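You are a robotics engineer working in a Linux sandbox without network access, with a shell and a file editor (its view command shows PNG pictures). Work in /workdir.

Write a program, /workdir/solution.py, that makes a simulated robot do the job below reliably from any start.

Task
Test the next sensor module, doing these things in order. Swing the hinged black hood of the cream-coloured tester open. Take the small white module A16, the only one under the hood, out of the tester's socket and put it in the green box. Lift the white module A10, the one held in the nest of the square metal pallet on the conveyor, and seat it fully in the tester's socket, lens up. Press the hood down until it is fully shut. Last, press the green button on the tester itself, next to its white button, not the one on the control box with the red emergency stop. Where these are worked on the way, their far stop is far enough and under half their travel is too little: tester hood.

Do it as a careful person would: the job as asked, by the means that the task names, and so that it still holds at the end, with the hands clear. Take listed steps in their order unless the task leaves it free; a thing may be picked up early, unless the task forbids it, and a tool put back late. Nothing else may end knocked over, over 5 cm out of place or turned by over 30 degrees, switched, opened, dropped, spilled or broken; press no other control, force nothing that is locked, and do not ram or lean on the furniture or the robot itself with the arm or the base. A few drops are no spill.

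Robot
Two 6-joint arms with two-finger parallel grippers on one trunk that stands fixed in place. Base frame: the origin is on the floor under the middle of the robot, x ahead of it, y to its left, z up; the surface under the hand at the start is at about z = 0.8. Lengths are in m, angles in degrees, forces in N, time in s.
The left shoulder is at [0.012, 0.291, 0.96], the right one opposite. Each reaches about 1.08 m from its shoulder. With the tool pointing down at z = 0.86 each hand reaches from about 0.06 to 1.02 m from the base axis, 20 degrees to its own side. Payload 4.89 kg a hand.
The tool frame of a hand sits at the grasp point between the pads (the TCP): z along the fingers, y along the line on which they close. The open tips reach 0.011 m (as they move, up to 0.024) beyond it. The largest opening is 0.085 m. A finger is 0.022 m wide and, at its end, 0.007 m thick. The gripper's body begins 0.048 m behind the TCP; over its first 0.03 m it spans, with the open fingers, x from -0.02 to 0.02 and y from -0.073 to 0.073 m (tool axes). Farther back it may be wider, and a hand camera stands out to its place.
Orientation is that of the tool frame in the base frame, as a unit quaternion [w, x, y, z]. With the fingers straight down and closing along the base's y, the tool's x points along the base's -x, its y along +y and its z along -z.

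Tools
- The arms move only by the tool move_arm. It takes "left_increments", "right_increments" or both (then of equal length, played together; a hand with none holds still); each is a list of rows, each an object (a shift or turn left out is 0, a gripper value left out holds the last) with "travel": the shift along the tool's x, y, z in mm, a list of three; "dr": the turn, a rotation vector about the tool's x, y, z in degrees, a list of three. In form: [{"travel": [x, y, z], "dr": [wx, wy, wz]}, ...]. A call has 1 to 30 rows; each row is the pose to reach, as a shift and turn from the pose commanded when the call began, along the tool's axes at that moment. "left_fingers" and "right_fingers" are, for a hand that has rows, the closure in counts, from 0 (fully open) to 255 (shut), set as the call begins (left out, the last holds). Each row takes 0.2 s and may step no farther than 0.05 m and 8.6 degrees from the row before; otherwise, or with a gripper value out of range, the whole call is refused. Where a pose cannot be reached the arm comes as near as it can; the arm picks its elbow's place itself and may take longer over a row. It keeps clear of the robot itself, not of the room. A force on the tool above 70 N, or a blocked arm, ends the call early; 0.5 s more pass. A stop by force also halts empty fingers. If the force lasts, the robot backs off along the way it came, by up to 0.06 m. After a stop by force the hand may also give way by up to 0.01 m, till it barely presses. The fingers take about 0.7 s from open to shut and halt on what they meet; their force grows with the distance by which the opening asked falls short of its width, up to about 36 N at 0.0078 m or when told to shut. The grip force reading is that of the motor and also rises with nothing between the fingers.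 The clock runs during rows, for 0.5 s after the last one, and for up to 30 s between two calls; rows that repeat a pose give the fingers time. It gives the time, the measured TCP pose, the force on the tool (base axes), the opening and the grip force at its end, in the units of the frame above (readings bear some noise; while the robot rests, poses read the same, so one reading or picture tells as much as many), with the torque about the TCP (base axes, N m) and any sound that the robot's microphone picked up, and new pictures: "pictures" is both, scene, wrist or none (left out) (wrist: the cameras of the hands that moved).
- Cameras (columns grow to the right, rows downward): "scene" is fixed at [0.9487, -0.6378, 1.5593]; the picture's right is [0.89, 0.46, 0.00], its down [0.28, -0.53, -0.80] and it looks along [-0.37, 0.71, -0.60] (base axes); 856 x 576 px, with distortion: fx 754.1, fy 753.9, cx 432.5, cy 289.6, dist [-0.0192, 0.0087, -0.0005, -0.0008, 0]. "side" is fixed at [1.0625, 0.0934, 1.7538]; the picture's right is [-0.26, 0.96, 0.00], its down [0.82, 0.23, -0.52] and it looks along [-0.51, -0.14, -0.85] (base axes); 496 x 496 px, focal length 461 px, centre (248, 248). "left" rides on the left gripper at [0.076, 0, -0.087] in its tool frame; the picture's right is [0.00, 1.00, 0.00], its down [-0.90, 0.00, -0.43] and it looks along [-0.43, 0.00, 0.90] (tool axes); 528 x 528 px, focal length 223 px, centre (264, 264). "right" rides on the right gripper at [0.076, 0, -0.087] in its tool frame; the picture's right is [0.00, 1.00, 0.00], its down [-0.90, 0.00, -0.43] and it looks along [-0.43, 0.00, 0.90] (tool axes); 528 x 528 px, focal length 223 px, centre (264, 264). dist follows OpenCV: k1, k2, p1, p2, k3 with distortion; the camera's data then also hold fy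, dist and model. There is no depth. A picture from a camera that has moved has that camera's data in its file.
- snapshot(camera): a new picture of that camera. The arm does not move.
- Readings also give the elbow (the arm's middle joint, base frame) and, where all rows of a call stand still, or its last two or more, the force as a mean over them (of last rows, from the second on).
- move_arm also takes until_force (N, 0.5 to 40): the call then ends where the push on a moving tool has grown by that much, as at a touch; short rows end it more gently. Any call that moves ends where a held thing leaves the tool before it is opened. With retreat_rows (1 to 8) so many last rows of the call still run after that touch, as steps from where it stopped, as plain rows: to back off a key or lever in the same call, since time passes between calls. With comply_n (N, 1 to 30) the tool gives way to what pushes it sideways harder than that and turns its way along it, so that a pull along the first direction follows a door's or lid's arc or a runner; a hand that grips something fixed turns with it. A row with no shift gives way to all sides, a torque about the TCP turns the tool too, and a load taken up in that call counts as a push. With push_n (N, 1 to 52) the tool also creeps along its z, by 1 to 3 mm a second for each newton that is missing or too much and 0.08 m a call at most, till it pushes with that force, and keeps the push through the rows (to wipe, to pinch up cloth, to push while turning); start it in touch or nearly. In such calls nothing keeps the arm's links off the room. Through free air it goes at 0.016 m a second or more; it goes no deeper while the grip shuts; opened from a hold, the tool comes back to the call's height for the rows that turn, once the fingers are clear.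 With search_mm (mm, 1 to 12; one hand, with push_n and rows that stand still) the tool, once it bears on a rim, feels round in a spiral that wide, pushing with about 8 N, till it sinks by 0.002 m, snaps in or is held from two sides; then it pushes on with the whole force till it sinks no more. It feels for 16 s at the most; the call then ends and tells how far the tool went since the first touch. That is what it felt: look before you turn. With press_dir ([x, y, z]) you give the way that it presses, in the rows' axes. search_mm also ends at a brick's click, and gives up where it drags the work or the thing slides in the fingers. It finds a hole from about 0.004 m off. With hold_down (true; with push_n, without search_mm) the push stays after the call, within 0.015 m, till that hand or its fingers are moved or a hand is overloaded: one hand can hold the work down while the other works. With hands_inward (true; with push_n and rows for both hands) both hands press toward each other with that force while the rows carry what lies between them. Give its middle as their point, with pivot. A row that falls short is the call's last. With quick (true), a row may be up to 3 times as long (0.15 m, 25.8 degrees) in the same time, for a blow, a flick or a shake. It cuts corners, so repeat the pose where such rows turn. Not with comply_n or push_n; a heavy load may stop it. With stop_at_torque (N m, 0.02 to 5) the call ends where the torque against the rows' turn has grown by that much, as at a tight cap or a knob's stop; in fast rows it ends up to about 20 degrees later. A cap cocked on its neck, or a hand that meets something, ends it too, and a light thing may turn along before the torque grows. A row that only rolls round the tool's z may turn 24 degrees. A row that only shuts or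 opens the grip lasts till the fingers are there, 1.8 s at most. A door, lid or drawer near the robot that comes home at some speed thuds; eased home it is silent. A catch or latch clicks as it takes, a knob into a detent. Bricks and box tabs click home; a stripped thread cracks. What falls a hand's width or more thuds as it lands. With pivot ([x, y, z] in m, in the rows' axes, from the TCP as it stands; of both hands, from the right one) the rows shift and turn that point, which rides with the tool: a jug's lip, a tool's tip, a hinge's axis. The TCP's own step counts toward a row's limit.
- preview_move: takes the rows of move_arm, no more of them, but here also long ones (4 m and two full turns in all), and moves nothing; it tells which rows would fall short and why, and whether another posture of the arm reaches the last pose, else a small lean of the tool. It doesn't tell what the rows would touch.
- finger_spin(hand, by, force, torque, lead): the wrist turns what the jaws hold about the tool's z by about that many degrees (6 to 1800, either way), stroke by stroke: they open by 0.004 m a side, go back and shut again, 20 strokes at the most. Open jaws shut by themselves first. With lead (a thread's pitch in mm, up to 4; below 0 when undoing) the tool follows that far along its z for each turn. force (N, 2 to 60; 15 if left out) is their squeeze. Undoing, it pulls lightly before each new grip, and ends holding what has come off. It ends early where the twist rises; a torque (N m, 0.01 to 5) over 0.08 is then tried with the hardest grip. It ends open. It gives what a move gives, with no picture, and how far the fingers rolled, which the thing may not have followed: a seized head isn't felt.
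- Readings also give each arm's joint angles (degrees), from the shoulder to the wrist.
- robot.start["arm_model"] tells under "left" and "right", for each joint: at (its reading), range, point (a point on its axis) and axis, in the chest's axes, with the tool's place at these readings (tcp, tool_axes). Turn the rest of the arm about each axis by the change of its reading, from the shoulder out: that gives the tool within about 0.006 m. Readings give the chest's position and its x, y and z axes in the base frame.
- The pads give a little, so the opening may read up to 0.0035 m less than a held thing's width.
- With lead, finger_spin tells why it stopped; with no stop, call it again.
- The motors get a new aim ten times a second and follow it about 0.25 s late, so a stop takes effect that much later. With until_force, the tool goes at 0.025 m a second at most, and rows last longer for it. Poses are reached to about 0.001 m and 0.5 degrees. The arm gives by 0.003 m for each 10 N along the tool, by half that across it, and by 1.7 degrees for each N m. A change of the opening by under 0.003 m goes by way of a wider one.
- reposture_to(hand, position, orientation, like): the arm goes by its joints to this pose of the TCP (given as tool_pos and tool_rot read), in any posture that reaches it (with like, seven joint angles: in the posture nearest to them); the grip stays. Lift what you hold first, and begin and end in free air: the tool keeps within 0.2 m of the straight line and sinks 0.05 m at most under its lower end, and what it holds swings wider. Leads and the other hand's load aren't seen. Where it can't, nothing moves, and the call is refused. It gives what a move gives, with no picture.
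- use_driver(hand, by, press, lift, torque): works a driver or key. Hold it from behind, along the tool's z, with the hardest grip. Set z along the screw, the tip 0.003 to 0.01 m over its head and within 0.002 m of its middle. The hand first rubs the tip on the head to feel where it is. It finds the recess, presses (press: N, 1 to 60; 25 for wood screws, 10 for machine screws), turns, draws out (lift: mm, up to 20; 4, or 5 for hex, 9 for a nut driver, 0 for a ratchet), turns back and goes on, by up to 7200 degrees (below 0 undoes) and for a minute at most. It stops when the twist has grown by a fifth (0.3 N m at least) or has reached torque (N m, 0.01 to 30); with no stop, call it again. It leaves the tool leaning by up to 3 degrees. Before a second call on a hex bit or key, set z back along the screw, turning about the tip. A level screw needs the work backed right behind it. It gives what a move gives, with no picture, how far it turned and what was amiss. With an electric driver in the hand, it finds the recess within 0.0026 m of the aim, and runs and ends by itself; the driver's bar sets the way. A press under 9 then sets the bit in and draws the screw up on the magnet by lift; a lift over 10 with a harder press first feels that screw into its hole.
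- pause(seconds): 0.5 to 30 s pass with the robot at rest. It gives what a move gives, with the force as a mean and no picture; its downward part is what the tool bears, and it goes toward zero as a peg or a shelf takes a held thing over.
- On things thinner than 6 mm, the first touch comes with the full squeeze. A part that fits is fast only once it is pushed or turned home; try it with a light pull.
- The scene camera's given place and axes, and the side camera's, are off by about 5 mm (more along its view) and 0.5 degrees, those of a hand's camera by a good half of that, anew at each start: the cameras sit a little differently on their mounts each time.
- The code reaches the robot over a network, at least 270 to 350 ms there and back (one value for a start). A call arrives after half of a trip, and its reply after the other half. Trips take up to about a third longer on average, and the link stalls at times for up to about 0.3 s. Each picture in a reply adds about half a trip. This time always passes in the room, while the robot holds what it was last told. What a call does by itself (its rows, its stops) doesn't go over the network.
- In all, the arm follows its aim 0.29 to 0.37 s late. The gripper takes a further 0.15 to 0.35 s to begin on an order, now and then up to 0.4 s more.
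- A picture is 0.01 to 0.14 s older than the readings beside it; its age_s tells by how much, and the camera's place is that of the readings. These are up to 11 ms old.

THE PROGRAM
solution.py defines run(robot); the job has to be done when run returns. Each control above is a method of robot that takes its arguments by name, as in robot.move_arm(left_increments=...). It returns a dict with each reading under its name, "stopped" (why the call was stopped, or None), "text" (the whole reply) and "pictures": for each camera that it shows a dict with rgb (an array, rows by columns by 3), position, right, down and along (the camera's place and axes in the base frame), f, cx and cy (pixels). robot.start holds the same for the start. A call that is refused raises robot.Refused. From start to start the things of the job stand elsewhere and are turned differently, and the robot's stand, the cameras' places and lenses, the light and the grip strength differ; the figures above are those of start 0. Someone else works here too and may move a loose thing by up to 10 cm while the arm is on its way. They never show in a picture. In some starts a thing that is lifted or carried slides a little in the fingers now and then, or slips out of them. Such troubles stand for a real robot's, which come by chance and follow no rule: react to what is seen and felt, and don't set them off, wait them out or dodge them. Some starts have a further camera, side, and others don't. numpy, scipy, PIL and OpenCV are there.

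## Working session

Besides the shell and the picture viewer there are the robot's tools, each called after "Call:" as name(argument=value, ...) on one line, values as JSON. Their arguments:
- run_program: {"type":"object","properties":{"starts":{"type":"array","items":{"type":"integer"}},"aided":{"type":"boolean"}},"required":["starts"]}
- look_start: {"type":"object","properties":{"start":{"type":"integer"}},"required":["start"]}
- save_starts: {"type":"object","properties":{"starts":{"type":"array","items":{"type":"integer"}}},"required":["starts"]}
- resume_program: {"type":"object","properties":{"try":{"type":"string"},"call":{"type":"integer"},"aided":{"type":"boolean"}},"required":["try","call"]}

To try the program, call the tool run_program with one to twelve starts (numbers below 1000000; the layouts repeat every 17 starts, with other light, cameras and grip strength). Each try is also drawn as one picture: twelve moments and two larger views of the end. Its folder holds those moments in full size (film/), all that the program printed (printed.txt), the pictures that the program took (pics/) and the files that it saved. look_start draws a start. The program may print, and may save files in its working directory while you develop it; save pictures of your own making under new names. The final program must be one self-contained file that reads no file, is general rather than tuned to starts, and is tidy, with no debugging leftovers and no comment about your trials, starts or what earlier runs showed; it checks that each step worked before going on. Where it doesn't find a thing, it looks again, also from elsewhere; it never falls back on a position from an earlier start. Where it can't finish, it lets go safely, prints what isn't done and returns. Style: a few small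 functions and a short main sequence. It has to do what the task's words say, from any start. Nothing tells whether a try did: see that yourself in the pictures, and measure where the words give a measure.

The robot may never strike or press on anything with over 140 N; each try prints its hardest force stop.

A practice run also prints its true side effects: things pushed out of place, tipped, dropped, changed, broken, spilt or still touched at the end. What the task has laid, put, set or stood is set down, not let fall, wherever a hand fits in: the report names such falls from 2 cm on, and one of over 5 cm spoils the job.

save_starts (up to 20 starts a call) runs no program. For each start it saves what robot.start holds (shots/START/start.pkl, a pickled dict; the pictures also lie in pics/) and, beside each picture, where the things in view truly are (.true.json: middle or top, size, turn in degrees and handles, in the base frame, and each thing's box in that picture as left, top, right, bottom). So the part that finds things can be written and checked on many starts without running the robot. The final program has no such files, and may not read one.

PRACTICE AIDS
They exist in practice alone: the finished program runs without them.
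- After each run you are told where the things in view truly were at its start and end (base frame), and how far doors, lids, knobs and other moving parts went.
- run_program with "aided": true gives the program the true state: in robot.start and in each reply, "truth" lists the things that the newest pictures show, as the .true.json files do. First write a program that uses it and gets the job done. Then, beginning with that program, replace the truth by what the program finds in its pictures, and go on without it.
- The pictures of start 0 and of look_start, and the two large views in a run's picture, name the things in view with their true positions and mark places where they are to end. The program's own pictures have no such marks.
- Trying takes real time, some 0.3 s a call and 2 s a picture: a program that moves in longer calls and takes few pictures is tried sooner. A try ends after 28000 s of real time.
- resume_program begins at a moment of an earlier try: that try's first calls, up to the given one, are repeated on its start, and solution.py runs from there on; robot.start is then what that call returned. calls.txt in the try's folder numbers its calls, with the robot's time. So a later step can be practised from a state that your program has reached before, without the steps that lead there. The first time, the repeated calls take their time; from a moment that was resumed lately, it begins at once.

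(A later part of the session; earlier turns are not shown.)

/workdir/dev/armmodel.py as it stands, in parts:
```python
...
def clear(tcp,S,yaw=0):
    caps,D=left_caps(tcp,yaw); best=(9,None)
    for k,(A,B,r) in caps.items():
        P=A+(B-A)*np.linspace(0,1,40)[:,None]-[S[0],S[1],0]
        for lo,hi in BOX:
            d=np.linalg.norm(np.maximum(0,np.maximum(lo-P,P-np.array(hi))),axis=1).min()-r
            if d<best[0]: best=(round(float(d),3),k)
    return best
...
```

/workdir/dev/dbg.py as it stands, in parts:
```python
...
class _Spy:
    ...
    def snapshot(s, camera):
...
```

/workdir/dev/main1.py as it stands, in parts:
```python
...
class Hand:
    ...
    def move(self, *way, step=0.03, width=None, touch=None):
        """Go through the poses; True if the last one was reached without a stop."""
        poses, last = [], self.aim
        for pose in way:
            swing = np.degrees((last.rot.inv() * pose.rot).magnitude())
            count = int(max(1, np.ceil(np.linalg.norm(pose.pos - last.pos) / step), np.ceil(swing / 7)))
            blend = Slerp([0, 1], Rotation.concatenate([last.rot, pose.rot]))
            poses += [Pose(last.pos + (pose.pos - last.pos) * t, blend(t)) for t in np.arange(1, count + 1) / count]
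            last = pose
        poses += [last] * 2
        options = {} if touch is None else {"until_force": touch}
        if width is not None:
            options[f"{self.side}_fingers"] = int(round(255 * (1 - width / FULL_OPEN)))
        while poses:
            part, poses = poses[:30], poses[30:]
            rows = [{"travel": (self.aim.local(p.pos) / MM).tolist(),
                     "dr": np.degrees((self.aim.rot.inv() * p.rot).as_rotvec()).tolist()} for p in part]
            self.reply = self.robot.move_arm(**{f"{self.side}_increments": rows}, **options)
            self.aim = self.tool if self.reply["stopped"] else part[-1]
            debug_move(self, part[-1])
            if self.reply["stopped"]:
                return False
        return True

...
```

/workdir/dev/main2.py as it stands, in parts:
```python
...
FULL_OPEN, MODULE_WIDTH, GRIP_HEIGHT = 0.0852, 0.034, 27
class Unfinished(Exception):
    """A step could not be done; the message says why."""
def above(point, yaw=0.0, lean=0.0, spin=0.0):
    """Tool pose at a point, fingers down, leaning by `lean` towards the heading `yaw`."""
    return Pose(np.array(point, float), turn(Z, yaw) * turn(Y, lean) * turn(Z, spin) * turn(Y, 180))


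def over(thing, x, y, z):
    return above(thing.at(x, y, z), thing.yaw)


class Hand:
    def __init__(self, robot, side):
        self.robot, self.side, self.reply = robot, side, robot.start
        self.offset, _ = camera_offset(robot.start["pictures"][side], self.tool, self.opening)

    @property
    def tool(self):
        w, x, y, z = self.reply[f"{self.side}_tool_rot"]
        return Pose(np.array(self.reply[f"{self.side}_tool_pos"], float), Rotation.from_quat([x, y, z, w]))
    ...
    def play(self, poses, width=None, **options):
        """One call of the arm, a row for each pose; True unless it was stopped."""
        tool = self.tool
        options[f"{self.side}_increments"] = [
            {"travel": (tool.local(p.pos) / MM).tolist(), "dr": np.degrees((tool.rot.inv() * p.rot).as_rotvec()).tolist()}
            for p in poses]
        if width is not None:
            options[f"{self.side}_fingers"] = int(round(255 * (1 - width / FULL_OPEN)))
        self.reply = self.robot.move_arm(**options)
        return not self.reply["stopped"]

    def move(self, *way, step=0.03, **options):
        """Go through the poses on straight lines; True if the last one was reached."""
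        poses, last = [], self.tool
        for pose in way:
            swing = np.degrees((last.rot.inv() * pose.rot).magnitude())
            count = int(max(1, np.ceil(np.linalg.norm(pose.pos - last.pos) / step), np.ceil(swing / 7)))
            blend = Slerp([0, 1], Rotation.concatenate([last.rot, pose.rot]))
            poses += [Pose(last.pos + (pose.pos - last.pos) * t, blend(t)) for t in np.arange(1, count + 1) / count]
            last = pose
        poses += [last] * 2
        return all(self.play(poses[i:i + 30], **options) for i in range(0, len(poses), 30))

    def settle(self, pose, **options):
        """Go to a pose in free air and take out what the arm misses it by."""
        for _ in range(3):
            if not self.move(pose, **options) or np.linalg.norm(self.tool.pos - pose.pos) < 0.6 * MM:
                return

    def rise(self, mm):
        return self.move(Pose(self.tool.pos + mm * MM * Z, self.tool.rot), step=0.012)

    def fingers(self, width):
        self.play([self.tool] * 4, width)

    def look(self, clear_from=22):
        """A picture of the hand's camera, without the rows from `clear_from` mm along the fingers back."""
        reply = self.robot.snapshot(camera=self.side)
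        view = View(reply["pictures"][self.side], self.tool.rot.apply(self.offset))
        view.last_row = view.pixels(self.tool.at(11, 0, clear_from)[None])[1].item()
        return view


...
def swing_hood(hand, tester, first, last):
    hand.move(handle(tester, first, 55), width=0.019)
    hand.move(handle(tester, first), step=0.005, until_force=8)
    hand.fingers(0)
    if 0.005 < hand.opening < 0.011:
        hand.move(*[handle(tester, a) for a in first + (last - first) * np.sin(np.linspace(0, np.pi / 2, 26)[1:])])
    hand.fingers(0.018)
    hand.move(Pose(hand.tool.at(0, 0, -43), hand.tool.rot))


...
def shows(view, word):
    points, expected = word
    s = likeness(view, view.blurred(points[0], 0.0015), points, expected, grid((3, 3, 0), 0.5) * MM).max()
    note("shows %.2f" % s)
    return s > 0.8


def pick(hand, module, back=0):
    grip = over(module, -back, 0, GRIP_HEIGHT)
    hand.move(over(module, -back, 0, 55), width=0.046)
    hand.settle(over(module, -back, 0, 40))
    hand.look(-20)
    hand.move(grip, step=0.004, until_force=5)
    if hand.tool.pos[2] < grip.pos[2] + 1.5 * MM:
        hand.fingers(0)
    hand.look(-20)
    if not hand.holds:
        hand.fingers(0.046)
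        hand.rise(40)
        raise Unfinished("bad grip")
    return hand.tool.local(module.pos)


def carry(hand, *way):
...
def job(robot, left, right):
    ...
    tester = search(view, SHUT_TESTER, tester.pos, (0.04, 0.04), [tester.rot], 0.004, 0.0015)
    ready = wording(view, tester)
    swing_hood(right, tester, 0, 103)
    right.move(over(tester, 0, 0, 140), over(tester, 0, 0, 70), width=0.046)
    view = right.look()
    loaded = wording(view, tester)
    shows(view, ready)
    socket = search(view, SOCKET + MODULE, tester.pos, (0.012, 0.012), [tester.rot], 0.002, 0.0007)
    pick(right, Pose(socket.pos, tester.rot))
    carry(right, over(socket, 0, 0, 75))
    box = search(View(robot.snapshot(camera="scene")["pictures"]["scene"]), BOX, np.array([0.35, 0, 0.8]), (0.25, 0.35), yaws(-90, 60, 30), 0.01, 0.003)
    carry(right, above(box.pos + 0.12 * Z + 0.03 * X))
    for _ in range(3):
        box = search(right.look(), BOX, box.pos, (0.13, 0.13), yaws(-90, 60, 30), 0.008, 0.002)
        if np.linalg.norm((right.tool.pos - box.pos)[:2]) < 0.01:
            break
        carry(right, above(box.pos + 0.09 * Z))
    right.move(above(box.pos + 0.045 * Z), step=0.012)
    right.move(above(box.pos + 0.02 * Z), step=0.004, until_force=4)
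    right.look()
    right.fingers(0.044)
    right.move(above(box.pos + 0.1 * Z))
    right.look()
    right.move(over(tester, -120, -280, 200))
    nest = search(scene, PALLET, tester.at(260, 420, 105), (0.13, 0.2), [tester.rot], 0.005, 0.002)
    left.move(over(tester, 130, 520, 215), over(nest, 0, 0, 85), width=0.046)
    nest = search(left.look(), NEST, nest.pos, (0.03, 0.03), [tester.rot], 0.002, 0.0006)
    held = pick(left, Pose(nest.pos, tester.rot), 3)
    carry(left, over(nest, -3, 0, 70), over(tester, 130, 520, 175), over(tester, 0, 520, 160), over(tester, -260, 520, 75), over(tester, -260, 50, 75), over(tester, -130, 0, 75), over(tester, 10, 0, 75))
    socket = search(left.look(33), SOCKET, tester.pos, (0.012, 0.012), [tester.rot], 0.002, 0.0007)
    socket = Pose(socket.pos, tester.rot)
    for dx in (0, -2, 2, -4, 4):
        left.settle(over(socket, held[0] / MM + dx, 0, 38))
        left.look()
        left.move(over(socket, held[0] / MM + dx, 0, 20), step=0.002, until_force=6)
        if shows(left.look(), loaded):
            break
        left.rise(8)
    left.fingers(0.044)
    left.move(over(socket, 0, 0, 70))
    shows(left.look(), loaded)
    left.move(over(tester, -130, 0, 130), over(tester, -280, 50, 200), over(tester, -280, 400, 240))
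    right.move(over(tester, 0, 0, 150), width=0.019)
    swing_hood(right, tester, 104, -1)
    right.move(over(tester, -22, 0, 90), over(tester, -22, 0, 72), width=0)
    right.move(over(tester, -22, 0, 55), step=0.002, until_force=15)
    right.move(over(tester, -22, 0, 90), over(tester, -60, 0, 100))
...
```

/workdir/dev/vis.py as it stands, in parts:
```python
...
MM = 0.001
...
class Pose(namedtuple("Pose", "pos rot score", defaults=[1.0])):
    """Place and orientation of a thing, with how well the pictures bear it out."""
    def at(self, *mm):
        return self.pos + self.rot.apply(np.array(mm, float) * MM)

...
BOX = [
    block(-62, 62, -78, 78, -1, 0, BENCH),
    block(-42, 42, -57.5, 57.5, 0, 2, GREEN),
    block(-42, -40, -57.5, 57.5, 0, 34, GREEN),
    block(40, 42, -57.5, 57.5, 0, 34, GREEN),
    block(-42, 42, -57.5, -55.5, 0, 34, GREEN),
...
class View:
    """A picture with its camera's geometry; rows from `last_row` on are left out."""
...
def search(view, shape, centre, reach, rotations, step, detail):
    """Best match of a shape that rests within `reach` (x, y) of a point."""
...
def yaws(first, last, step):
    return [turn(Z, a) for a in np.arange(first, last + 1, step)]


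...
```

```bash
cd /workdir/dev; cat > t10.py <<'EOF'
from armmodel import *
for S in ((0.672,-0.105),(0.622,-0.005),(0.672,-0.005)):
  for z in (0.83,0.90,0.96):
    print(S,z,'  y=',' '.join('%4d'%y for y in range(-100,701,50)))
    for x in (-400,-350,-300,-250,-200,-150,-100,-50,0,50,100):
        print('   x=%4d               '%x,' '.join('%4d'%min(999,1000*clear((S[0]+x/1e3,S[1]+y/1e3,z),S)[0]) for y in range(-100,701,50)))
    if S[1]!=-0.105: break
EOF
python3 t10.py
```

```text
(0.672, -0.105) 0.83   y= -100  -50    0   50  100  150  200  250  300  350  400  450  500  550  600  650  700
   x=-400                 247  217  184  162  156  166  184  204  195  195  195  204  221  243  269  284  278
   x=-350                 220  190  154  128  120  130  148  156  146  145  146  156  177  200  230  266  275
   x=-300                 194  168  127   95   82   92  109  109   96   95   96  109  132  159  195  236  262
   x=-250                 169  146  105   66   45   53   69   66   46   45   46   66   89  125  167  213  245
   x=-200                 146  122   94   46   10   11   27   20   -2   -5   -2   20   56  101  150  199  225
   x=-150                 124  100   72   41   -9  -31  -17   -5  -30  -45  -30   -5   45   95  145  185  204
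   x=-100                 103   79   52   23   -9  -42  -42  -36  -38  -45  -30   -5   45   95  138  178  182
   x= -50                  83   60   34    5  -26  -42  -42  -42  -42  -45  -30   14   55   96  138  163  160
   x=   0                  64   42   17   -9  -36  -42  -42  -42  -42  -45  -30   14   56   98  141  138  139
   x=  50                  48   25    0  -22  -42  -42  -42  -42  -42  -42  -27   15   58  100  116  117  122
   x= 100                  33   10  -14  -38  -42  -42  -42  -42  -42  -42  -27   16   59   97   98  103  112
(0.672, -0.105) 0.9   y= -100  -50    0   50  100  150  200  250  300  350  400  450  500  550  600  650  700
   x=-400                 251  217  184  162  156  166  184  204  195  195  195  204  221  240  264  284  282
   x=-350                 224  190  154  128  120  130  148  156  146  145  146  156  175  195  224  259  288
   x=-300                 199  168  127   95   82   92  109  109   96   95   96  109  129  154  189  228  271
   x=-250                 174  152  105   66   45   53   69   66   46   45   46   66   85  119  160  204  251
   x=-200                 151  128   94   46   10   11   27   20   -2   -5   -2   20   50   94  141  190  235
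   x=-150                 129  106   80   41   -9  -31  -17   -5  -30  -45  -30   -5   38   87  136  185  224
   x=-100                 109   86   60   31   -8  -42  -42  -36  -38  -45  -30   -5   38   87  136  178  212
   x= -50                  90   67   41   13  -17  -42  -42  -42  -42  -45  -30   -3   38   87  136  180  186
   x=   0                  66   49   24   -3  -33  -42  -42  -40  -40  -45  -30   -3   38   87  136  165  159
   x=  50                  48   26    9  -17  -42  -42  -41  -40  -40  -40  -27   12   45   91  139  136  135
   x= 100                  33   10  -14  -30  -42  -42  -34  -40  -40  -40  -27   16   59  102  112  112  116
(0.672, -0.105) 0.96   y= -100  -50    0   50  100  150  200  250  300  350  400  450  500  550  600  650  700
   x=-400                 247  224  191  167  158  166  184  204  195  195  195  204  221  239  263  284  282
   x=-350                 223  198  161  134  122  130  148  156  146  145  146  156  174  195  223  258  288
   x=-300                 199  177  135  102   86   92  109  109   96   95   96  109  127  153  188  227  270
   x=-250                 174  152  115   74   49   53   69   66   46   45   46   66   83  117  159  203  250
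   x=-200                 151  128  103   55   16   11   27   16   -2   -5   -2   16   47   92  140  189  238
   x=-150                 129  106   80   51    1  -31  -16  -15  -30  -45  -30  -15   35   85  135  185  232
   x=-100                 109   86   60   31    0  -42  -42  -33  -30  -45  -30  -15   35   85  135  185  228
   x= -50                  90   67   41   13  -17  -42  -42  -42  -42  -45  -30  -15   35   85  135  185  206
   x=   0                  69   49   24   -3  -32  -42  -42  -27  -39  -45  -30  -15   35   85  135  185  176
   x=  50                  48   30    9  -18  -42  -42  -40   -5  -11  -25  -11    7   42   89  138  152  147
   x= 100                  33   10  -13  -31  -42  -42  -31    3   -9  -21   -9   40   75  111  125  122  122
(0.622, -0.005) 0.83   y= -100  -50    0   50  100  150  200  250  300  350  400  450  500  550  600  650  700
   x=-400                 251  218  187  170  170  189  218  204  195  195  195  204  217  214  212  190  179
   x=-350                 228  192  158  138  137  156  177  156  146  145  146  156  177  200  218  200  182
   x=-300                 205  169  131  106  102  119  132  109   96   95   96  109  132  159  192  198  177
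   x=-250                 183  153  109   76   65   79   89   66   46   45   46   66   89  125  165  186  166
   x=-200                 164  136   95   52   28   37   56   20   -2   -5   -2   20   56  101  141  169  151
   x=-150                 146  118   88   42   -2   -7   11   -5  -30  -45  -30   -5   45   89  124  148  134
   x=-100                 128  103   72   41   -5  -42  -35  -15  -30  -45  -41   -5   37   75  116  125  114
   x= -50                 112   89   61   28   -5  -42  -42  -42  -42  -45  -42   -6   35   77  115  102   93
   x=   0                  97   74   49   22   -9  -42  -42  -42  -42  -45  -42   -4   38   80   88   78   73
   x=  50                  79   61   37   11  -17  -42  -42  -42  -42  -42  -42   -2   41   73   62   55   56
   x= 100                  59   49   26    1  -25  -42  -42  -42  -42  -42  -42    0   43   49   42   40   46
(0.672, -0.005) 0.83   y= -100  -50    0   50  100  150  200  250  300  350  400  450  500  550  600  650  700
   x=-400                 259  223  197  183  186  206  221  204  195  195  195  204  221  243  263  250  232
   x=-350                 235  196  166  150  151  169  177  156  146  145  146  156  177  200  230  248  227
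   x=-300                 215  173  138  116  113  129  132  109   96   95   96  109  132  159  195  227  216
   x=-250                 194  154  114   84   74   87   89   66   46   45   46   66   89  125  167  203  201
   x=-200                 173  144   97   57   35   43   56   20   -2   -5   -2   20   56  101  149  183  183
   x=-150                 154  126   91   43    2   -1   15   -5  -30  -45  -30   -5   45   95  130  169  163
   x=-100                 137  109   79   43   -4  -42  -32  -14  -30  -45  -39   -5   41   80  121  152  142
   x= -50                 121   95   65   33   -3  -42  -42  -42  -42  -45  -42   -4   38   80  123  127  120
   x=   0                 105   81   54   23   -9  -42  -42  -42  -42  -45  -42   -2   41   83  112  104  101
   x=  50                  88   67   43   16  -12  -42  -42  -42  -42  -42  -42    0   43   86   89   85   87
   x= 100                  72   51   29    7  -20  -42  -42  -42  -42  -42  -41    2   45   75   67   64   67
```

```bash
cd /workdir/dev; python3 - <<'EOF'
s=open('main2.py').read()
s=s.replace("""self.tool, self.opening)

    @property
    def tool""","""self.tool, self.opening)
        self.aim = self.tool

    @property
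    def tool""")
s=s.replace("        tool = self.tool\n        options","        tool = self.aim\n        options")
s=s.replace("""        return not self.reply["stopped"]""","""        self.aim = self.tool if self.reply["stopped"] else poses[-1]
        return not self.reply["stopped"]""")
s=s.replace("poses, last = [], self.tool","poses, last = [], self.aim")
s=s.replace("""< 0.6 * MM:
                return
""","""< 0.7 * MM:
                return
            self.aim = Pose(self.tool.pos, self.aim.rot)
""")
s=s.replace("Pose(self.tool.pos + mm * MM * Z, self.tool.rot)","Pose(self.aim.pos + mm * MM * Z, self.aim.rot)")
s=s.replace("self.play([self.tool] * 4, width)","self.play([self.aim] * 4, width)")
s=s.replace("Pose(hand.tool.at(0, 0, -43), hand.tool.rot)","Pose(hand.aim.at(0, 0, -43), hand.aim.rot)")
s=s.replace("def pick(hand, module, back=0):\n    grip = over(module, -back, 0, GRIP_HEIGHT)","def pick(hand, module, back=0, height=GRIP_HEIGHT):\n    grip = over(module, -back, 0, height)")
s=s.replace("""    for pose in way:
        ok = hand.move(pose)
        hand.look()
""","""    for pose in [0]:
        ok = hand.move(*way, step=0.04)
        hand.look()
""")
s=s.replace("""    pick(right, Pose(socket.pos, tester.rot))
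    carry(right, over(socket, 0, 0, 75))
    box = search(View(robot.snapshot(camera="scene")["pictures"]["scene"]), BOX, np.array([0.35, 0, 0.8]), (0.25, 0.35), yaws(-90, 60, 30), 0.01, 0.003)
    carry(right, above(box.pos + 0.12 * Z + 0.03 * X))
""","""    pick(right, Pose(socket.pos, tester.rot))
    box = search(View(robot.snapshot(camera="scene")["pictures"]["scene"]), BOX, np.array([0.35, 0, 0.8]), (0.25, 0.35), yaws(-90, 60, 30), 0.01, 0.003)
    carry(right, over(socket, 0, 0, 60), over(socket, -160, 0, 60), above(box.pos + 0.09 * Z + 0.03 * X))
""")
s=s.replace("carry(right, above(box.pos + 0.09 * Z))","carry(right, above(box.pos + 0.08 * Z))")
s=s.replace("held = pick(left, Pose(nest.pos, tester.rot), 3)","held = pick(left, Pose(nest.pos, tester.rot), 3, 24)")
s=s.replace("""    carry(left, over(nest, -3, 0, 70), over(tester, 130, 520, 175), over(tester, 0, 520, 160), over(tester, -260, 520, 75), over(tester, -260, 50, 75), over(tester, -130, 0, 75), over(tester, 10, 0, 75))
""","""    carry(left, over(nest, -3, 0, 70), over(tester, 130, 520, 175), over(tester, 50, 520, 170), over(tester, 0, 520, 70), over(tester, -280, 520, 40))
    carry(left, over(tester, -280, 80, 40))
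    carry(left, over(tester, -220, 10, 60), over(tester, -130, 0, 60), over(tester, 10, 0, 70))
""")
s=s.replace("""        left.settle(over(socket, held[0] / MM + dx, 0, 38))
        left.look()
        left.move(over(socket, held[0] / MM + dx, 0, 20), step=0.002, until_force=6)
        if shows(left.look(), loaded):
            break
        left.rise(8)
""","""        left.settle(over(socket, held[0] / MM + dx, 0, 42), until_force=6)
        left.look()
        if not left.holds:
            carry(left, over(socket, 0, 0, 70))
        left.move(over(socket, held[0] / MM + dx, 0, 20), step=0.002, until_force=6)
        shows(left.look(), loaded)
        break
""")
s=s.replace("""    shows(left.look(), loaded)
    left.move(over(tester, -130""","""    if not shows(left.look(), loaded):
        raise Unfinished("not seated")
    return
    left.move(over(tester, -130""")
open('main2.py','w').write(s)
EOF
cat vis.py main2.py dbg.py > ../solution.py; python3 -c "import sys; sys.path.insert(0,'/workdir'); import solution"
cat > inhand.py <<'EOF'
import re,ast,sys,glob
for d in sorted(glob.glob(f'/workdir/runs/{sys.argv[1]}_start*'),key=lambda s:int(s.split('start')[-1])):
    out=[]; boxes=[]; t=0
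    for l in open(d+'/log.txt'):
        if l.startswith('t='): t=float(l[2:].split()[0])
        m=re.match(r'\s+LOOK (\d+) (\[.*?\]) (\[(\(.*\))?\])$',l)
        if m:
            L=ast.literal_eval(m.group(2)); B=ast.literal_eval(m.group(3))
            for loc,c,y,ti in L:
                if abs(loc[0])<10 and abs(loc[1])<5 and loc[2]<23:
                    if not out or abs(out[-1][1]-loc[2])>1.3 or abs(out[-1][2]-ti)>1: out.append((t,loc[2],ti))
            if B and (not boxes or B!=boxes[-1][1]): boxes.append((t,B))
    print(d.split('/')[-1],out,boxes[1:] and boxes,[l.split()[1] for l in open(d+'/log.txt') if l.startswith('shows')],open(d+'/printed.txt').read().strip()[-150:])
EOF
```

```text
(no output)
```

Call:
run_program(starts=[8,9,10,11,12,13,14,15,16,1,3,7], aided=true)

```text
start 8: the program ran to its end; ended at 119 s after 59 calls; force stops 0; side effects: none; picture: runs/008_start8/film.png
truly, at the start (base frame, m): tester hood middle [0.618, -0.005, 0.868], turned to -0.0 degrees (shut 0.0, open 105.0); green pass box middle [0.242, 0.018, 0.817], turned -86.0 degrees; sensor module middle [0.839, 0.368, 0.963], turned -90.0 degrees; tester socket top [0.622, -0.005, 0.844], turned -90.0 degrees; test button middle [0.492, -0.055, 0.843], slid to -0.0 (shut 0.0, open 0.003); emergency stop button middle [0.51, -0.272, 0.881], slid to 0.0 (shut 0.0, open 0.007); nest switch middle [0.545, -0.15, 0.861], turned to 0.0 degrees (shut 0.0, open 90.0); feed button middle [0.494, -0.205, 0.855], slid to -0.0 (shut 0.0, open 0.003); return button middle [0.494, -0.152, 0.855], slid to -0.0 (shut 0.0, open 0.003); main switch middle [0.6, -0.272, 0.862], turned to 90.0 degrees (shut 0.0, open 90.0); store button middle [0.492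, -0.022, 0.843], slid to -0.0 (shut 0.0, open 0.003); sensor module middle [0.517, 0.231, 0.819], turned -89.0 degrees; sensor module middle [0.518, 0.177, 0.819], turned -89.0 degrees; trim dial middle [0.5, 0.032, 0.849], turned to 0.0 degrees (shut -90.0, open 90.0); sensor module middle [0.519, 0.123, 0.819], turned -89.0 degrees; sensor module middle [0.571, 0.233, 0.819], turned -89.0 degrees
truly, at the end (base frame, m): tester hood middle [0.696, -0.005, 0.879], turned to 105.0 degrees (shut 0.0, open 105.0); sensor module middle [0.245, 0.016, 0.818], turned -90.0 degrees; green pass box middle [0.242, 0.018, 0.817], turned -86.0 degrees; sensor module middle [0.621, -0.004, 0.858], turned -90.0 degrees; tester socket top [0.622, -0.005, 0.844], turned -90.0 degrees; test button middle [0.492, -0.055, 0.843], slid to -0.0 (shut 0.0, open 0.003); trim dial middle [0.5, 0.032, 0.849], turned to 0.0 degrees (shut -90.0, open 90.0); store button middle [0.492, -0.022, 0.843], slid to -0.0 (shut 0.0, open 0.003); emergency stop button middle [0.51, -0.272, 0.881], slid to 0.0 (shut 0.0, open 0.007); nest switch middle [0.545, -0.15, 0.861], turned to 0.0 degrees (shut 0.0, open 90.0); sensor module middle [0.519, 0.123, 0.819], turned -89.0 degrees; return button middle [0.494, -0.152, 0.855], slid to -0.0 (shut 0.0, open 0.003); feed button middle [0.494, -0.205, 0.855], slid to -0.0 (shut 0.0, open 0.003); main switch middle [0.6, -0.272, 0.862], turned to 90.0 degrees (shut 0.0, open 90.0); black module tray middle [0.545, 0.178, 0.807], turned -89.0 degrees; sensor module middle [0.518, 0.177, 0.819], turned -89.0 degrees
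truly, parts that move: tester hood turns from 0 (shut) to 105 (open) degrees: -0 at the start, -0 to 105 on the way, 105 at the end; test button slides from 0 (shut) to 3 (open) mm: -0 at the start, -0 to -0 on the way, -0 at the end; emergency stop button slides from 0 (shut) to 7 (open) mm: 0 at the start, 0 to 0 on the way, 0 at the end; nest switch turns from 0 (shut) to 90 (open) degrees: 0 at the start, 0 to 0 on the way, 0 at the end; feed button slides from 0 (shut) to 3 (open) mm: -0 at the start, -0 to -0 on the way, -0 at the end; return button slides from 0 (shut) to 3 (open) mm: -0 at the start, -0 to -0 on the way, -0 at the end; main switch turns from 0 (shut) to 90 (open) degrees: 90 at the start, 90 to 90 on the way, 90 at the end; store button slides from 0 (shut) to 3 (open) mm: -0 at the start, -0 to -0 on the way, -0 at the end
done

start 9: the program ran to its end; ended at 118 s after 58 calls; force stops 0; side effects: none; picture: runs/008_start9/film.png
truly, at the start (base frame, m): tester hood middle [0.618, -0.055, 0.868], turned to -0.0 degrees (shut 0.0, open 105.0); green pass box middle [0.345, 0.027, 0.817], turned -68.0 degrees; sensor module middle [0.839, 0.318, 0.963], turned -90.0 degrees; tester socket top [0.622, -0.055, 0.844], turned -90.0 degrees; test button middle [0.492, -0.105, 0.843], slid to -0.0 (shut 0.0, open 0.003); nest switch middle [0.545, -0.2, 0.861], turned to 0.0 degrees (shut 0.0, open 90.0); return button middle [0.494, -0.202, 0.855], slid to -0.0 (shut 0.0, open 0.003); emergency stop button middle [0.51, -0.322, 0.881], slid to 0.0 (shut 0.0, open 0.007); feed button middle [0.494, -0.255, 0.855], slid to -0.0 (shut 0.0, open 0.003); main switch middle [0.6, -0.322, 0.862], turned to 90.0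 degrees (shut 0.0, open 90.0); store button middle [0.492, -0.072, 0.843], slid to -0.0 (shut 0.0, open 0.003); trim dial middle [0.5, -0.018, 0.849], turned to 0.0 degrees (shut -90.0, open 90.0); sensor module middle [0.517, 0.181, 0.819], turned -89.0 degrees; sensor module middle [0.518, 0.127, 0.819], turned -89.0 degrees; sensor module middle [0.519, 0.073, 0.819], turned -89.0 degrees; sensor module middle [0.571, 0.183, 0.819], turned -89.0 degrees
truly, at the end (base frame, m): tester hood middle [0.696, -0.055, 0.879], turned to 105.0 degrees (shut 0.0, open 105.0); sensor module middle [0.348, 0.028, 0.818], turned -90.0 degrees; green pass box middle [0.345, 0.027, 0.817], turned -68.0 degrees; sensor module middle [0.621, -0.054, 0.858], turned -90.0 degrees; tester socket top [0.622, -0.055, 0.844], turned -90.0 degrees; test button middle [0.492, -0.105, 0.843], slid to -0.0 (shut 0.0, open 0.003); trim dial middle [0.5, -0.018, 0.849], turned to 0.0 degrees (shut -90.0, open 90.0); store button middle [0.492, -0.072, 0.843], slid to -0.0 (shut 0.0, open 0.003); emergency stop button middle [0.51, -0.322, 0.881], slid to 0.0 (shut 0.0, open 0.007); nest switch middle [0.545, -0.2, 0.861], turned to 0.0 degrees (shut 0.0, open 90.0); sensor module middle [0.519, 0.073, 0.819], turned -89.0 degrees; return button middle [0.494, -0.202, 0.855], slid to -0.0 (shut 0.0, open 0.003); feed button middle [0.494, -0.255, 0.855], slid to -0.0 (shut 0.0, open 0.003); main switch middle [0.6, -0.322, 0.862], turned to 90.0 degrees (shut 0.0, open 90.0); black module tray middle [0.545, 0.128, 0.807], turned -89.0 degrees; sensor module middle [0.518, 0.127, 0.819], turned -89.0 degrees
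truly, parts that move: tester hood turns from 0 (shut) to 105 (open) degrees: -0 at the start, -0 to 105 on the way, 105 at the end; test button slides from 0 (shut) to 3 (open) mm: -0 at the start, -0 to -0 on the way, -0 at the end; nest switch turns from 0 (shut) to 90 (open) degrees: 0 at the start, 0 to 0 on the way, 0 at the end; return button slides from 0 (shut) to 3 (open) mm: -0 at the start, -0 to -0 on the way, -0 at the end; emergency stop button slides from 0 (shut) to 7 (open) mm: 0 at the start, 0 to 0 on the way, 0 at the end; feed button slides from 0 (shut) to 3 (open) mm: -0 at the start, -0 to -0 on the way, -0 at the end; main switch turns from 0 (shut) to 90 (open) degrees: 90 at the start, 90 to 90 on the way, 90 at the end; store button slides from 0 (shut) to 3 (open) mm: -0 at the start, -0 to -0 on the way, -0 at the end
done

start 10: the program ran to its end; ended at 122 s after 57 calls; force stops 0; side effects: none; picture: runs/008_start10/film.png
truly, at the start (base frame, m): tester hood middle [0.618, -0.055, 0.868], turned to -0.0 degrees (shut 0.0, open 105.0); green pass box middle [0.391, 0.062, 0.817], turned 150.0 degrees; sensor module middle [0.839, 0.318, 0.963], turned -90.0 degrees; tester socket top [0.622, -0.055, 0.844], turned -90.0 degrees; test button middle [0.492, -0.105, 0.843], slid to -0.0 (shut 0.0, open 0.003); nest switch middle [0.545, -0.2, 0.861], turned to 0.0 degrees (shut 0.0, open 90.0); emergency stop button middle [0.51, -0.322, 0.881], slid to 0.0 (shut 0.0, open 0.007); return button middle [0.494, -0.202, 0.855], slid to -0.0 (shut 0.0, open 0.003); feed button middle [0.494, -0.255, 0.855], slid to -0.0 (shut 0.0, open 0.003); main switch middle [0.6, -0.322, 0.862], turned to 90.0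 degrees (shut 0.0, open 90.0); store button middle [0.492, -0.072, 0.843], slid to -0.0 (shut 0.0, open 0.003); trim dial middle [0.5, -0.018, 0.849], turned to 0.0 degrees (shut -90.0, open 90.0); sensor module middle [0.517, 0.181, 0.819], turned -89.0 degrees; sensor module middle [0.518, 0.127, 0.819], turned -89.0 degrees; sensor module middle [0.571, 0.183, 0.819], turned -89.0 degrees; sensor module middle [0.519, 0.073, 0.819], turned -89.0 degrees
truly, at the end (base frame, m): tester hood middle [0.696, -0.055, 0.879], turned to 105.0 degrees (shut 0.0, open 105.0); sensor module middle [0.393, 0.06, 0.818], turned -90.0 degrees; green pass box middle [0.391, 0.062, 0.817], turned 150.0 degrees; sensor module middle [0.622, -0.054, 0.859], turned -91.0 degrees; tester socket top [0.622, -0.055, 0.844], turned -90.0 degrees; test button middle [0.492, -0.105, 0.843], slid to -0.0 (shut 0.0, open 0.003); trim dial middle [0.5, -0.018, 0.849], turned to 0.0 degrees (shut -90.0, open 90.0); store button middle [0.492, -0.072, 0.843], slid to -0.0 (shut 0.0, open 0.003); emergency stop button middle [0.51, -0.322, 0.881], slid to 0.0 (shut 0.0, open 0.007); nest switch middle [0.545, -0.2, 0.861], turned to 0.0 degrees (shut 0.0, open 90.0); sensor module middle [0.519, 0.073, 0.819], turned -89.0 degrees; feed button middle [0.494, -0.255, 0.855], slid to -0.0 (shut 0.0, open 0.003); return button middle [0.494, -0.202, 0.855], slid to -0.0 (shut 0.0, open 0.003); main switch middle [0.6, -0.322, 0.862], turned to 90.0 degrees (shut 0.0, open 90.0); black module tray middle [0.545, 0.128, 0.807], turned -89.0 degrees; sensor module middle [0.518, 0.127, 0.819], turned -89.0 degrees
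truly, parts that move: tester hood turns from 0 (shut) to 105 (open) degrees: -0 at the start, -0 to 105 on the way, 105 at the end; test button slides from 0 (shut) to 3 (open) mm: -0 at the start, -0 to -0 on the way, -0 at the end; nest switch turns from 0 (shut) to 90 (open) degrees: 0 at the start, 0 to 0 on the way, 0 at the end; emergency stop button slides from 0 (shut) to 7 (open) mm: 0 at the start, 0 to 0 on the way, 0 at the end; return button slides from 0 (shut) to 3 (open) mm: -0 at the start, -0 to -0 on the way, -0 at the end; feed button slides from 0 (shut) to 3 (open) mm: -0 at the start, -0 to -0 on the way, -0 at the end; main switch turns from 0 (shut) to 90 (open) degrees: 90 at the start, 90 to 90 on the way, 90 at the end; store button slides from 0 (shut) to 3 (open) mm: -0 at the start, -0 to -0 on the way, -0 at the end
Not done: not seated

start 11: the program ran to its end; ended at 123 s after 58 calls; force stops 0; side effects: none; picture: runs/008_start11/film.png
truly, at the start (base frame, m): tester hood middle [0.618, -0.055, 0.868], turned to -0.0 degrees (shut 0.0, open 105.0); green pass box middle [0.26, -0.022, 0.817], turned -171.0 degrees; sensor module middle [0.839, 0.318, 0.963], turned -90.0 degrees; tester socket top [0.622, -0.055, 0.844], turned -90.0 degrees; test button middle [0.492, -0.105, 0.843], slid to -0.0 (shut 0.0, open 0.003); emergency stop button middle [0.51, -0.322, 0.881], slid to 0.0 (shut 0.0, open 0.007); feed button middle [0.494, -0.255, 0.855], slid to -0.0 (shut 0.0, open 0.003); nest switch middle [0.545, -0.2, 0.861], turned to 0.0 degrees (shut 0.0, open 90.0); return button middle [0.494, -0.202, 0.855], slid to -0.0 (shut 0.0, open 0.003); main switch middle [0.6, -0.322, 0.862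], turned to 90.0 degrees (shut 0.0, open 90.0); sensor module middle [0.517, 0.181, 0.819], turned -89.0 degrees; sensor module middle [0.518, 0.127, 0.819], turned -89.0 degrees; store button middle [0.492, -0.072, 0.843], slid to -0.0 (shut 0.0, open 0.003); sensor module middle [0.519, 0.073, 0.819], turned -89.0 degrees; sensor module middle [0.571, 0.183, 0.819], turned -89.0 degrees; trim dial middle [0.5, -0.018, 0.849], turned to 0.0 degrees (shut -90.0, open 90.0)
truly, at the end (base frame, m): tester hood middle [0.696, -0.055, 0.879], turned to 105.0 degrees (shut 0.0, open 105.0); sensor module middle [0.261, -0.022, 0.818], turned -90.0 degrees; green pass box middle [0.26, -0.022, 0.817], turned -171.0 degrees; sensor module middle [0.623, -0.054, 0.858], turned -90.0 degrees; tester socket top [0.622, -0.055, 0.844], turned -90.0 degrees; test button middle [0.492, -0.105, 0.843], slid to -0.0 (shut 0.0, open 0.003); trim dial middle [0.5, -0.018, 0.849], turned to 0.0 degrees (shut -90.0, open 90.0); store button middle [0.492, -0.072, 0.843], slid to -0.0 (shut 0.0, open 0.003); emergency stop button middle [0.51, -0.322, 0.881], slid to 0.0 (shut 0.0, open 0.007); nest switch middle [0.545, -0.2, 0.861], turned to 0.0 degrees (shut 0.0, open 90.0); sensor module middle [0.519, 0.073, 0.819], turned -89.0 degrees; return button middle [0.494, -0.202, 0.855], slid to -0.0 (shut 0.0, open 0.003); feed button middle [0.494, -0.255, 0.855], slid to -0.0 (shut 0.0, open 0.003); main switch middle [0.6, -0.322, 0.862], turned to 90.0 degrees (shut 0.0, open 90.0); black module tray middle [0.545, 0.128, 0.807], turned -89.0 degrees; sensor module middle [0.518, 0.127, 0.819], turned -89.0 degrees
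truly, parts that move: tester hood turns from 0 (shut) to 105 (open) degrees: -0 at the start, -0 to 105 on the way, 105 at the end; test button slides from 0 (shut) to 3 (open) mm: -0 at the start, -0 to -0 on the way, -0 at the end; emergency stop button slides from 0 (shut) to 7 (open) mm: 0 at the start, 0 to 0 on the way, 0 at the end; feed button slides from 0 (shut) to 3 (open) mm: -0 at the start, -0 to -0 on the way, -0 at the end; nest switch turns from 0 (shut) to 90 (open) degrees: 0 at the start, 0 to 0 on the way, 0 at the end; return button slides from 0 (shut) to 3 (open) mm: -0 at the start, -0 to -0 on the way, -0 at the end; main switch turns from 0 (shut) to 90 (open) degrees: 90 at the start, 90 to 90 on the way, 90 at the end; store button slides from 0 (shut) to 3 (open) mm: -0 at the start, -0 to -0 on the way, -0 at the end
done

start 12: the program ran to its end; ended at 111 s after 57 calls; force stops 0; side effects: none; picture: runs/008_start12/film.png
truly, at the start (base frame, m): tester hood middle [0.618, -0.055, 0.868], turned to -0.0 degrees (shut 0.0, open 105.0); green pass box middle [0.312, -0.067, 0.817], turned 95.0 degrees; sensor module middle [0.839, 0.318, 0.963], turned -90.0 degrees; tester socket top [0.622, -0.055, 0.844], turned -90.0 degrees; test button middle [0.492, -0.105, 0.843], slid to -0.0 (shut 0.0, open 0.003); emergency stop button middle [0.51, -0.322, 0.881], slid to 0.0 (shut 0.0, open 0.007); nest switch middle [0.545, -0.2, 0.861], turned to 0.0 degrees (shut 0.0, open 90.0); main switch middle [0.6, -0.322, 0.862], turned to 90.0 degrees (shut 0.0, open 90.0); feed button middle [0.494, -0.255, 0.855], slid to -0.0 (shut 0.0, open 0.003); return button middle [0.494, -0.202, 0.855], slid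 to -0.0 (shut 0.0, open 0.003); sensor module middle [0.518, 0.127, 0.819], turned -89.0 degrees; sensor module middle [0.517, 0.181, 0.819], turned -89.0 degrees; trim dial middle [0.5, -0.018, 0.849], turned to 0.0 degrees (shut -90.0, open 90.0); sensor module middle [0.519, 0.073, 0.819], turned -89.0 degrees; sensor module middle [0.571, 0.183, 0.819], turned -89.0 degrees; black module tray middle [0.545, 0.128, 0.807], turned -89.0 degrees
truly, at the end (base frame, m): tester hood middle [0.696, -0.055, 0.879], turned to 105.0 degrees (shut 0.0, open 105.0); sensor module middle [0.301, -0.28, 0.814], turned -90.0 degrees; green pass box middle [0.312, -0.067, 0.817], turned 95.0 degrees; sensor module middle [0.427, 0.403, 0.811], turned 173.0 degrees; tester socket top [0.622, -0.055, 0.844], turned -90.0 degrees; test button middle [0.492, -0.105, 0.843], slid to -0.0 (shut 0.0, open 0.003); emergency stop button middle [0.51, -0.322, 0.881], slid to 0.0 (shut 0.0, open 0.007); feed button middle [0.494, -0.255, 0.855], slid to -0.0 (shut 0.0, open 0.003); main switch middle [0.6, -0.322, 0.862], turned to 90.0 degrees (shut 0.0, open 90.0); return button middle [0.494, -0.202, 0.855], slid to -0.0 (shut 0.0, open 0.003); nest switch middle [0.545, -0.2, 0.861], turned to 0.0 degrees (shut 0.0, open 90.0); sensor module middle [0.517, 0.181, 0.819], turned -89.0 degrees; sensor module middle [0.518, 0.127, 0.819], turned -89.0 degrees; blue module tray middle [0.54, 0.465, 0.807], turned -93.0 degrees; sensor module middle [0.571, 0.183, 0.819], turned -89.0 degrees; sensor module middle [0.567, 0.463, 0.819], turned -93.0 degrees
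truly, parts that move: tester hood turns from 0 (shut) to 105 (open) degrees: -0 at the start, -0 to 105 on the way, 105 at the end; test button slides from 0 (shut) to 3 (open) mm: -0 at the start, -0 to -0 on the way, -0 at the end; emergency stop button slides from 0 (shut) to 7 (open) mm: 0 at the start, 0 to 0 on the way, 0 at the end; nest switch turns from 0 (shut) to 90 (open) degrees: 0 at the start, 0 to 0 on the way, 0 at the end; main switch turns from 0 (shut) to 90 (open) degrees: 90 at the start, 90 to 90 on the way, 90 at the end; feed button slides from 0 (shut) to 3 (open) mm: -0 at the start, -0 to -0 on the way, -0 at the end; return button slides from 0 (shut) to 3 (open) mm: -0 at the start, -0 to -0 on the way, -0 at the end; trim dial turns from -90 (shut) to 90 (open) degrees: 0 at the start, 0 to 0 on the way, 0 at the end
Not done: LOST

start 13: the program ran to its end; ended at 106 s after 51 calls; force stops 0; side effects: none; picture: runs/008_start13/film.png
truly, at the start (base frame, m): tester hood middle [0.618, -0.005, 0.868], turned to -0.0 degrees (shut 0.0, open 105.0); green pass box middle [0.378, 0.023, 0.817], turned 92.0 degrees; sensor module middle [0.839, 0.368, 0.963], turned -90.0 degrees; tester socket top [0.622, -0.005, 0.844], turned -90.0 degrees; test button middle [0.492, -0.055, 0.843], slid to -0.0 (shut 0.0, open 0.003); emergency stop button middle [0.51, -0.272, 0.881], slid to 0.0 (shut 0.0, open 0.007); trim dial middle [0.5, 0.032, 0.849], turned to 0.0 degrees (shut -90.0, open 90.0); nest switch middle [0.545, -0.15, 0.861], turned to 0.0 degrees (shut 0.0, open 90.0); feed button middle [0.494, -0.205, 0.855], slid to -0.0 (shut 0.0, open 0.003); return button middle [0.494, -0.152, 0.855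], slid to -0.0 (shut 0.0, open 0.003); sensor module middle [0.518, 0.177, 0.819], turned -89.0 degrees; sensor module middle [0.519, 0.123, 0.819], turned -89.0 degrees; sensor module middle [0.517, 0.231, 0.819], turned -89.0 degrees; main switch middle [0.6, -0.272, 0.862], turned to 90.0 degrees (shut 0.0, open 90.0); black module tray middle [0.545, 0.178, 0.807], turned -89.0 degrees; store button middle [0.492, -0.022, 0.843], slid to -0.0 (shut 0.0, open 0.003)
truly, at the end (base frame, m): tester hood middle [0.696, -0.005, 0.879], turned to 105.0 degrees (shut 0.0, open 105.0); sensor module middle [0.378, 0.023, 0.818], turned -90.0 degrees; green pass box middle [0.378, 0.023, 0.817], turned 92.0 degrees; sensor module middle [0.301, 0.11, 0.811], turned 138.0 degrees; tester socket top [0.622, -0.005, 0.844], turned -90.0 degrees; test button middle [0.492, -0.055, 0.843], slid to -0.0 (shut 0.0, open 0.003); emergency stop button middle [0.51, -0.272, 0.881], slid to 0.0 (shut 0.0, open 0.007); trim dial middle [0.5, 0.032, 0.849], turned to 0.0 degrees (shut -90.0, open 90.0); store button middle [0.492, -0.022, 0.843], slid to -0.0 (shut 0.0, open 0.003); feed button middle [0.494, -0.205, 0.855], slid to -0.0 (shut 0.0, open 0.003); main switch middle [0.6, -0.272, 0.862], turned to 90.0 degrees (shut 0.0, open 90.0); sensor module middle [0.519, 0.123, 0.819], turned -89.0 degrees; return button middle [0.494, -0.152, 0.855], slid to -0.0 (shut 0.0, open 0.003); sensor module middle [0.518, 0.177, 0.819], turned -89.0 degrees; nest switch middle [0.545, -0.15, 0.861], turned to 0.0 degrees (shut 0.0, open 90.0); black module tray middle [0.545, 0.178, 0.807], turned -89.0 degrees
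truly, parts that move: tester hood turns from 0 (shut) to 105 (open) degrees: -0 at the start, -0 to 105 on the way, 105 at the end; test button slides from 0 (shut) to 3 (open) mm: -0 at the start, -0 to -0 on the way, -0 at the end; emergency stop button slides from 0 (shut) to 7 (open) mm: 0 at the start, 0 to 0 on the way, 0 at the end; trim dial turns from -90 (shut) to 90 (open) degrees: 0 at the start, 0 to 0 on the way, 0 at the end; nest switch turns from 0 (shut) to 90 (open) degrees: 0 at the start, 0 to 0 on the way, 0 at the end; feed button slides from 0 (shut) to 3 (open) mm: -0 at the start, -0 to -0 on the way, -0 at the end; return button slides from 0 (shut) to 3 (open) mm: -0 at the start, -0 to -0 on the way, -0 at the end; main switch turns from 0 (shut) to 90 (open) degrees: 90 at the start, 90 to 90 on the way, 90 at the end
Not done: LOST

start 14: the program ran to its end; ended at 115 s after 57 calls; force stops 0; side effects: none; picture: runs/008_start14/film.png
truly, at the start (base frame, m): tester hood middle [0.618, -0.055, 0.868], turned to -0.0 degrees (shut 0.0, open 105.0); green pass box middle [0.376, 0.084, 0.817], turned -136.0 degrees; sensor module middle [0.839, 0.318, 0.963], turned -90.0 degrees; tester socket top [0.622, -0.055, 0.844], turned -90.0 degrees; test button middle [0.492, -0.105, 0.843], slid to -0.0 (shut 0.0, open 0.003); nest switch middle [0.545, -0.2, 0.861], turned to 0.0 degrees (shut 0.0, open 90.0); return button middle [0.494, -0.202, 0.855], slid to -0.0 (shut 0.0, open 0.003); emergency stop button middle [0.51, -0.322, 0.881], slid to 0.0 (shut 0.0, open 0.007); feed button middle [0.494, -0.255, 0.855], slid to -0.0 (shut 0.0, open 0.003); main switch middle [0.6, -0.322, 0.862], turned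 to 90.0 degrees (shut 0.0, open 90.0); store button middle [0.492, -0.072, 0.843], slid to -0.0 (shut 0.0, open 0.003); sensor module middle [0.517, 0.181, 0.819], turned -89.0 degrees; sensor module middle [0.518, 0.127, 0.819], turned -89.0 degrees; sensor module middle [0.519, 0.073, 0.819], turned -89.0 degrees; trim dial middle [0.5, -0.018, 0.849], turned to 0.0 degrees (shut -90.0, open 90.0); sensor module middle [0.571, 0.183, 0.819], turned -89.0 degrees
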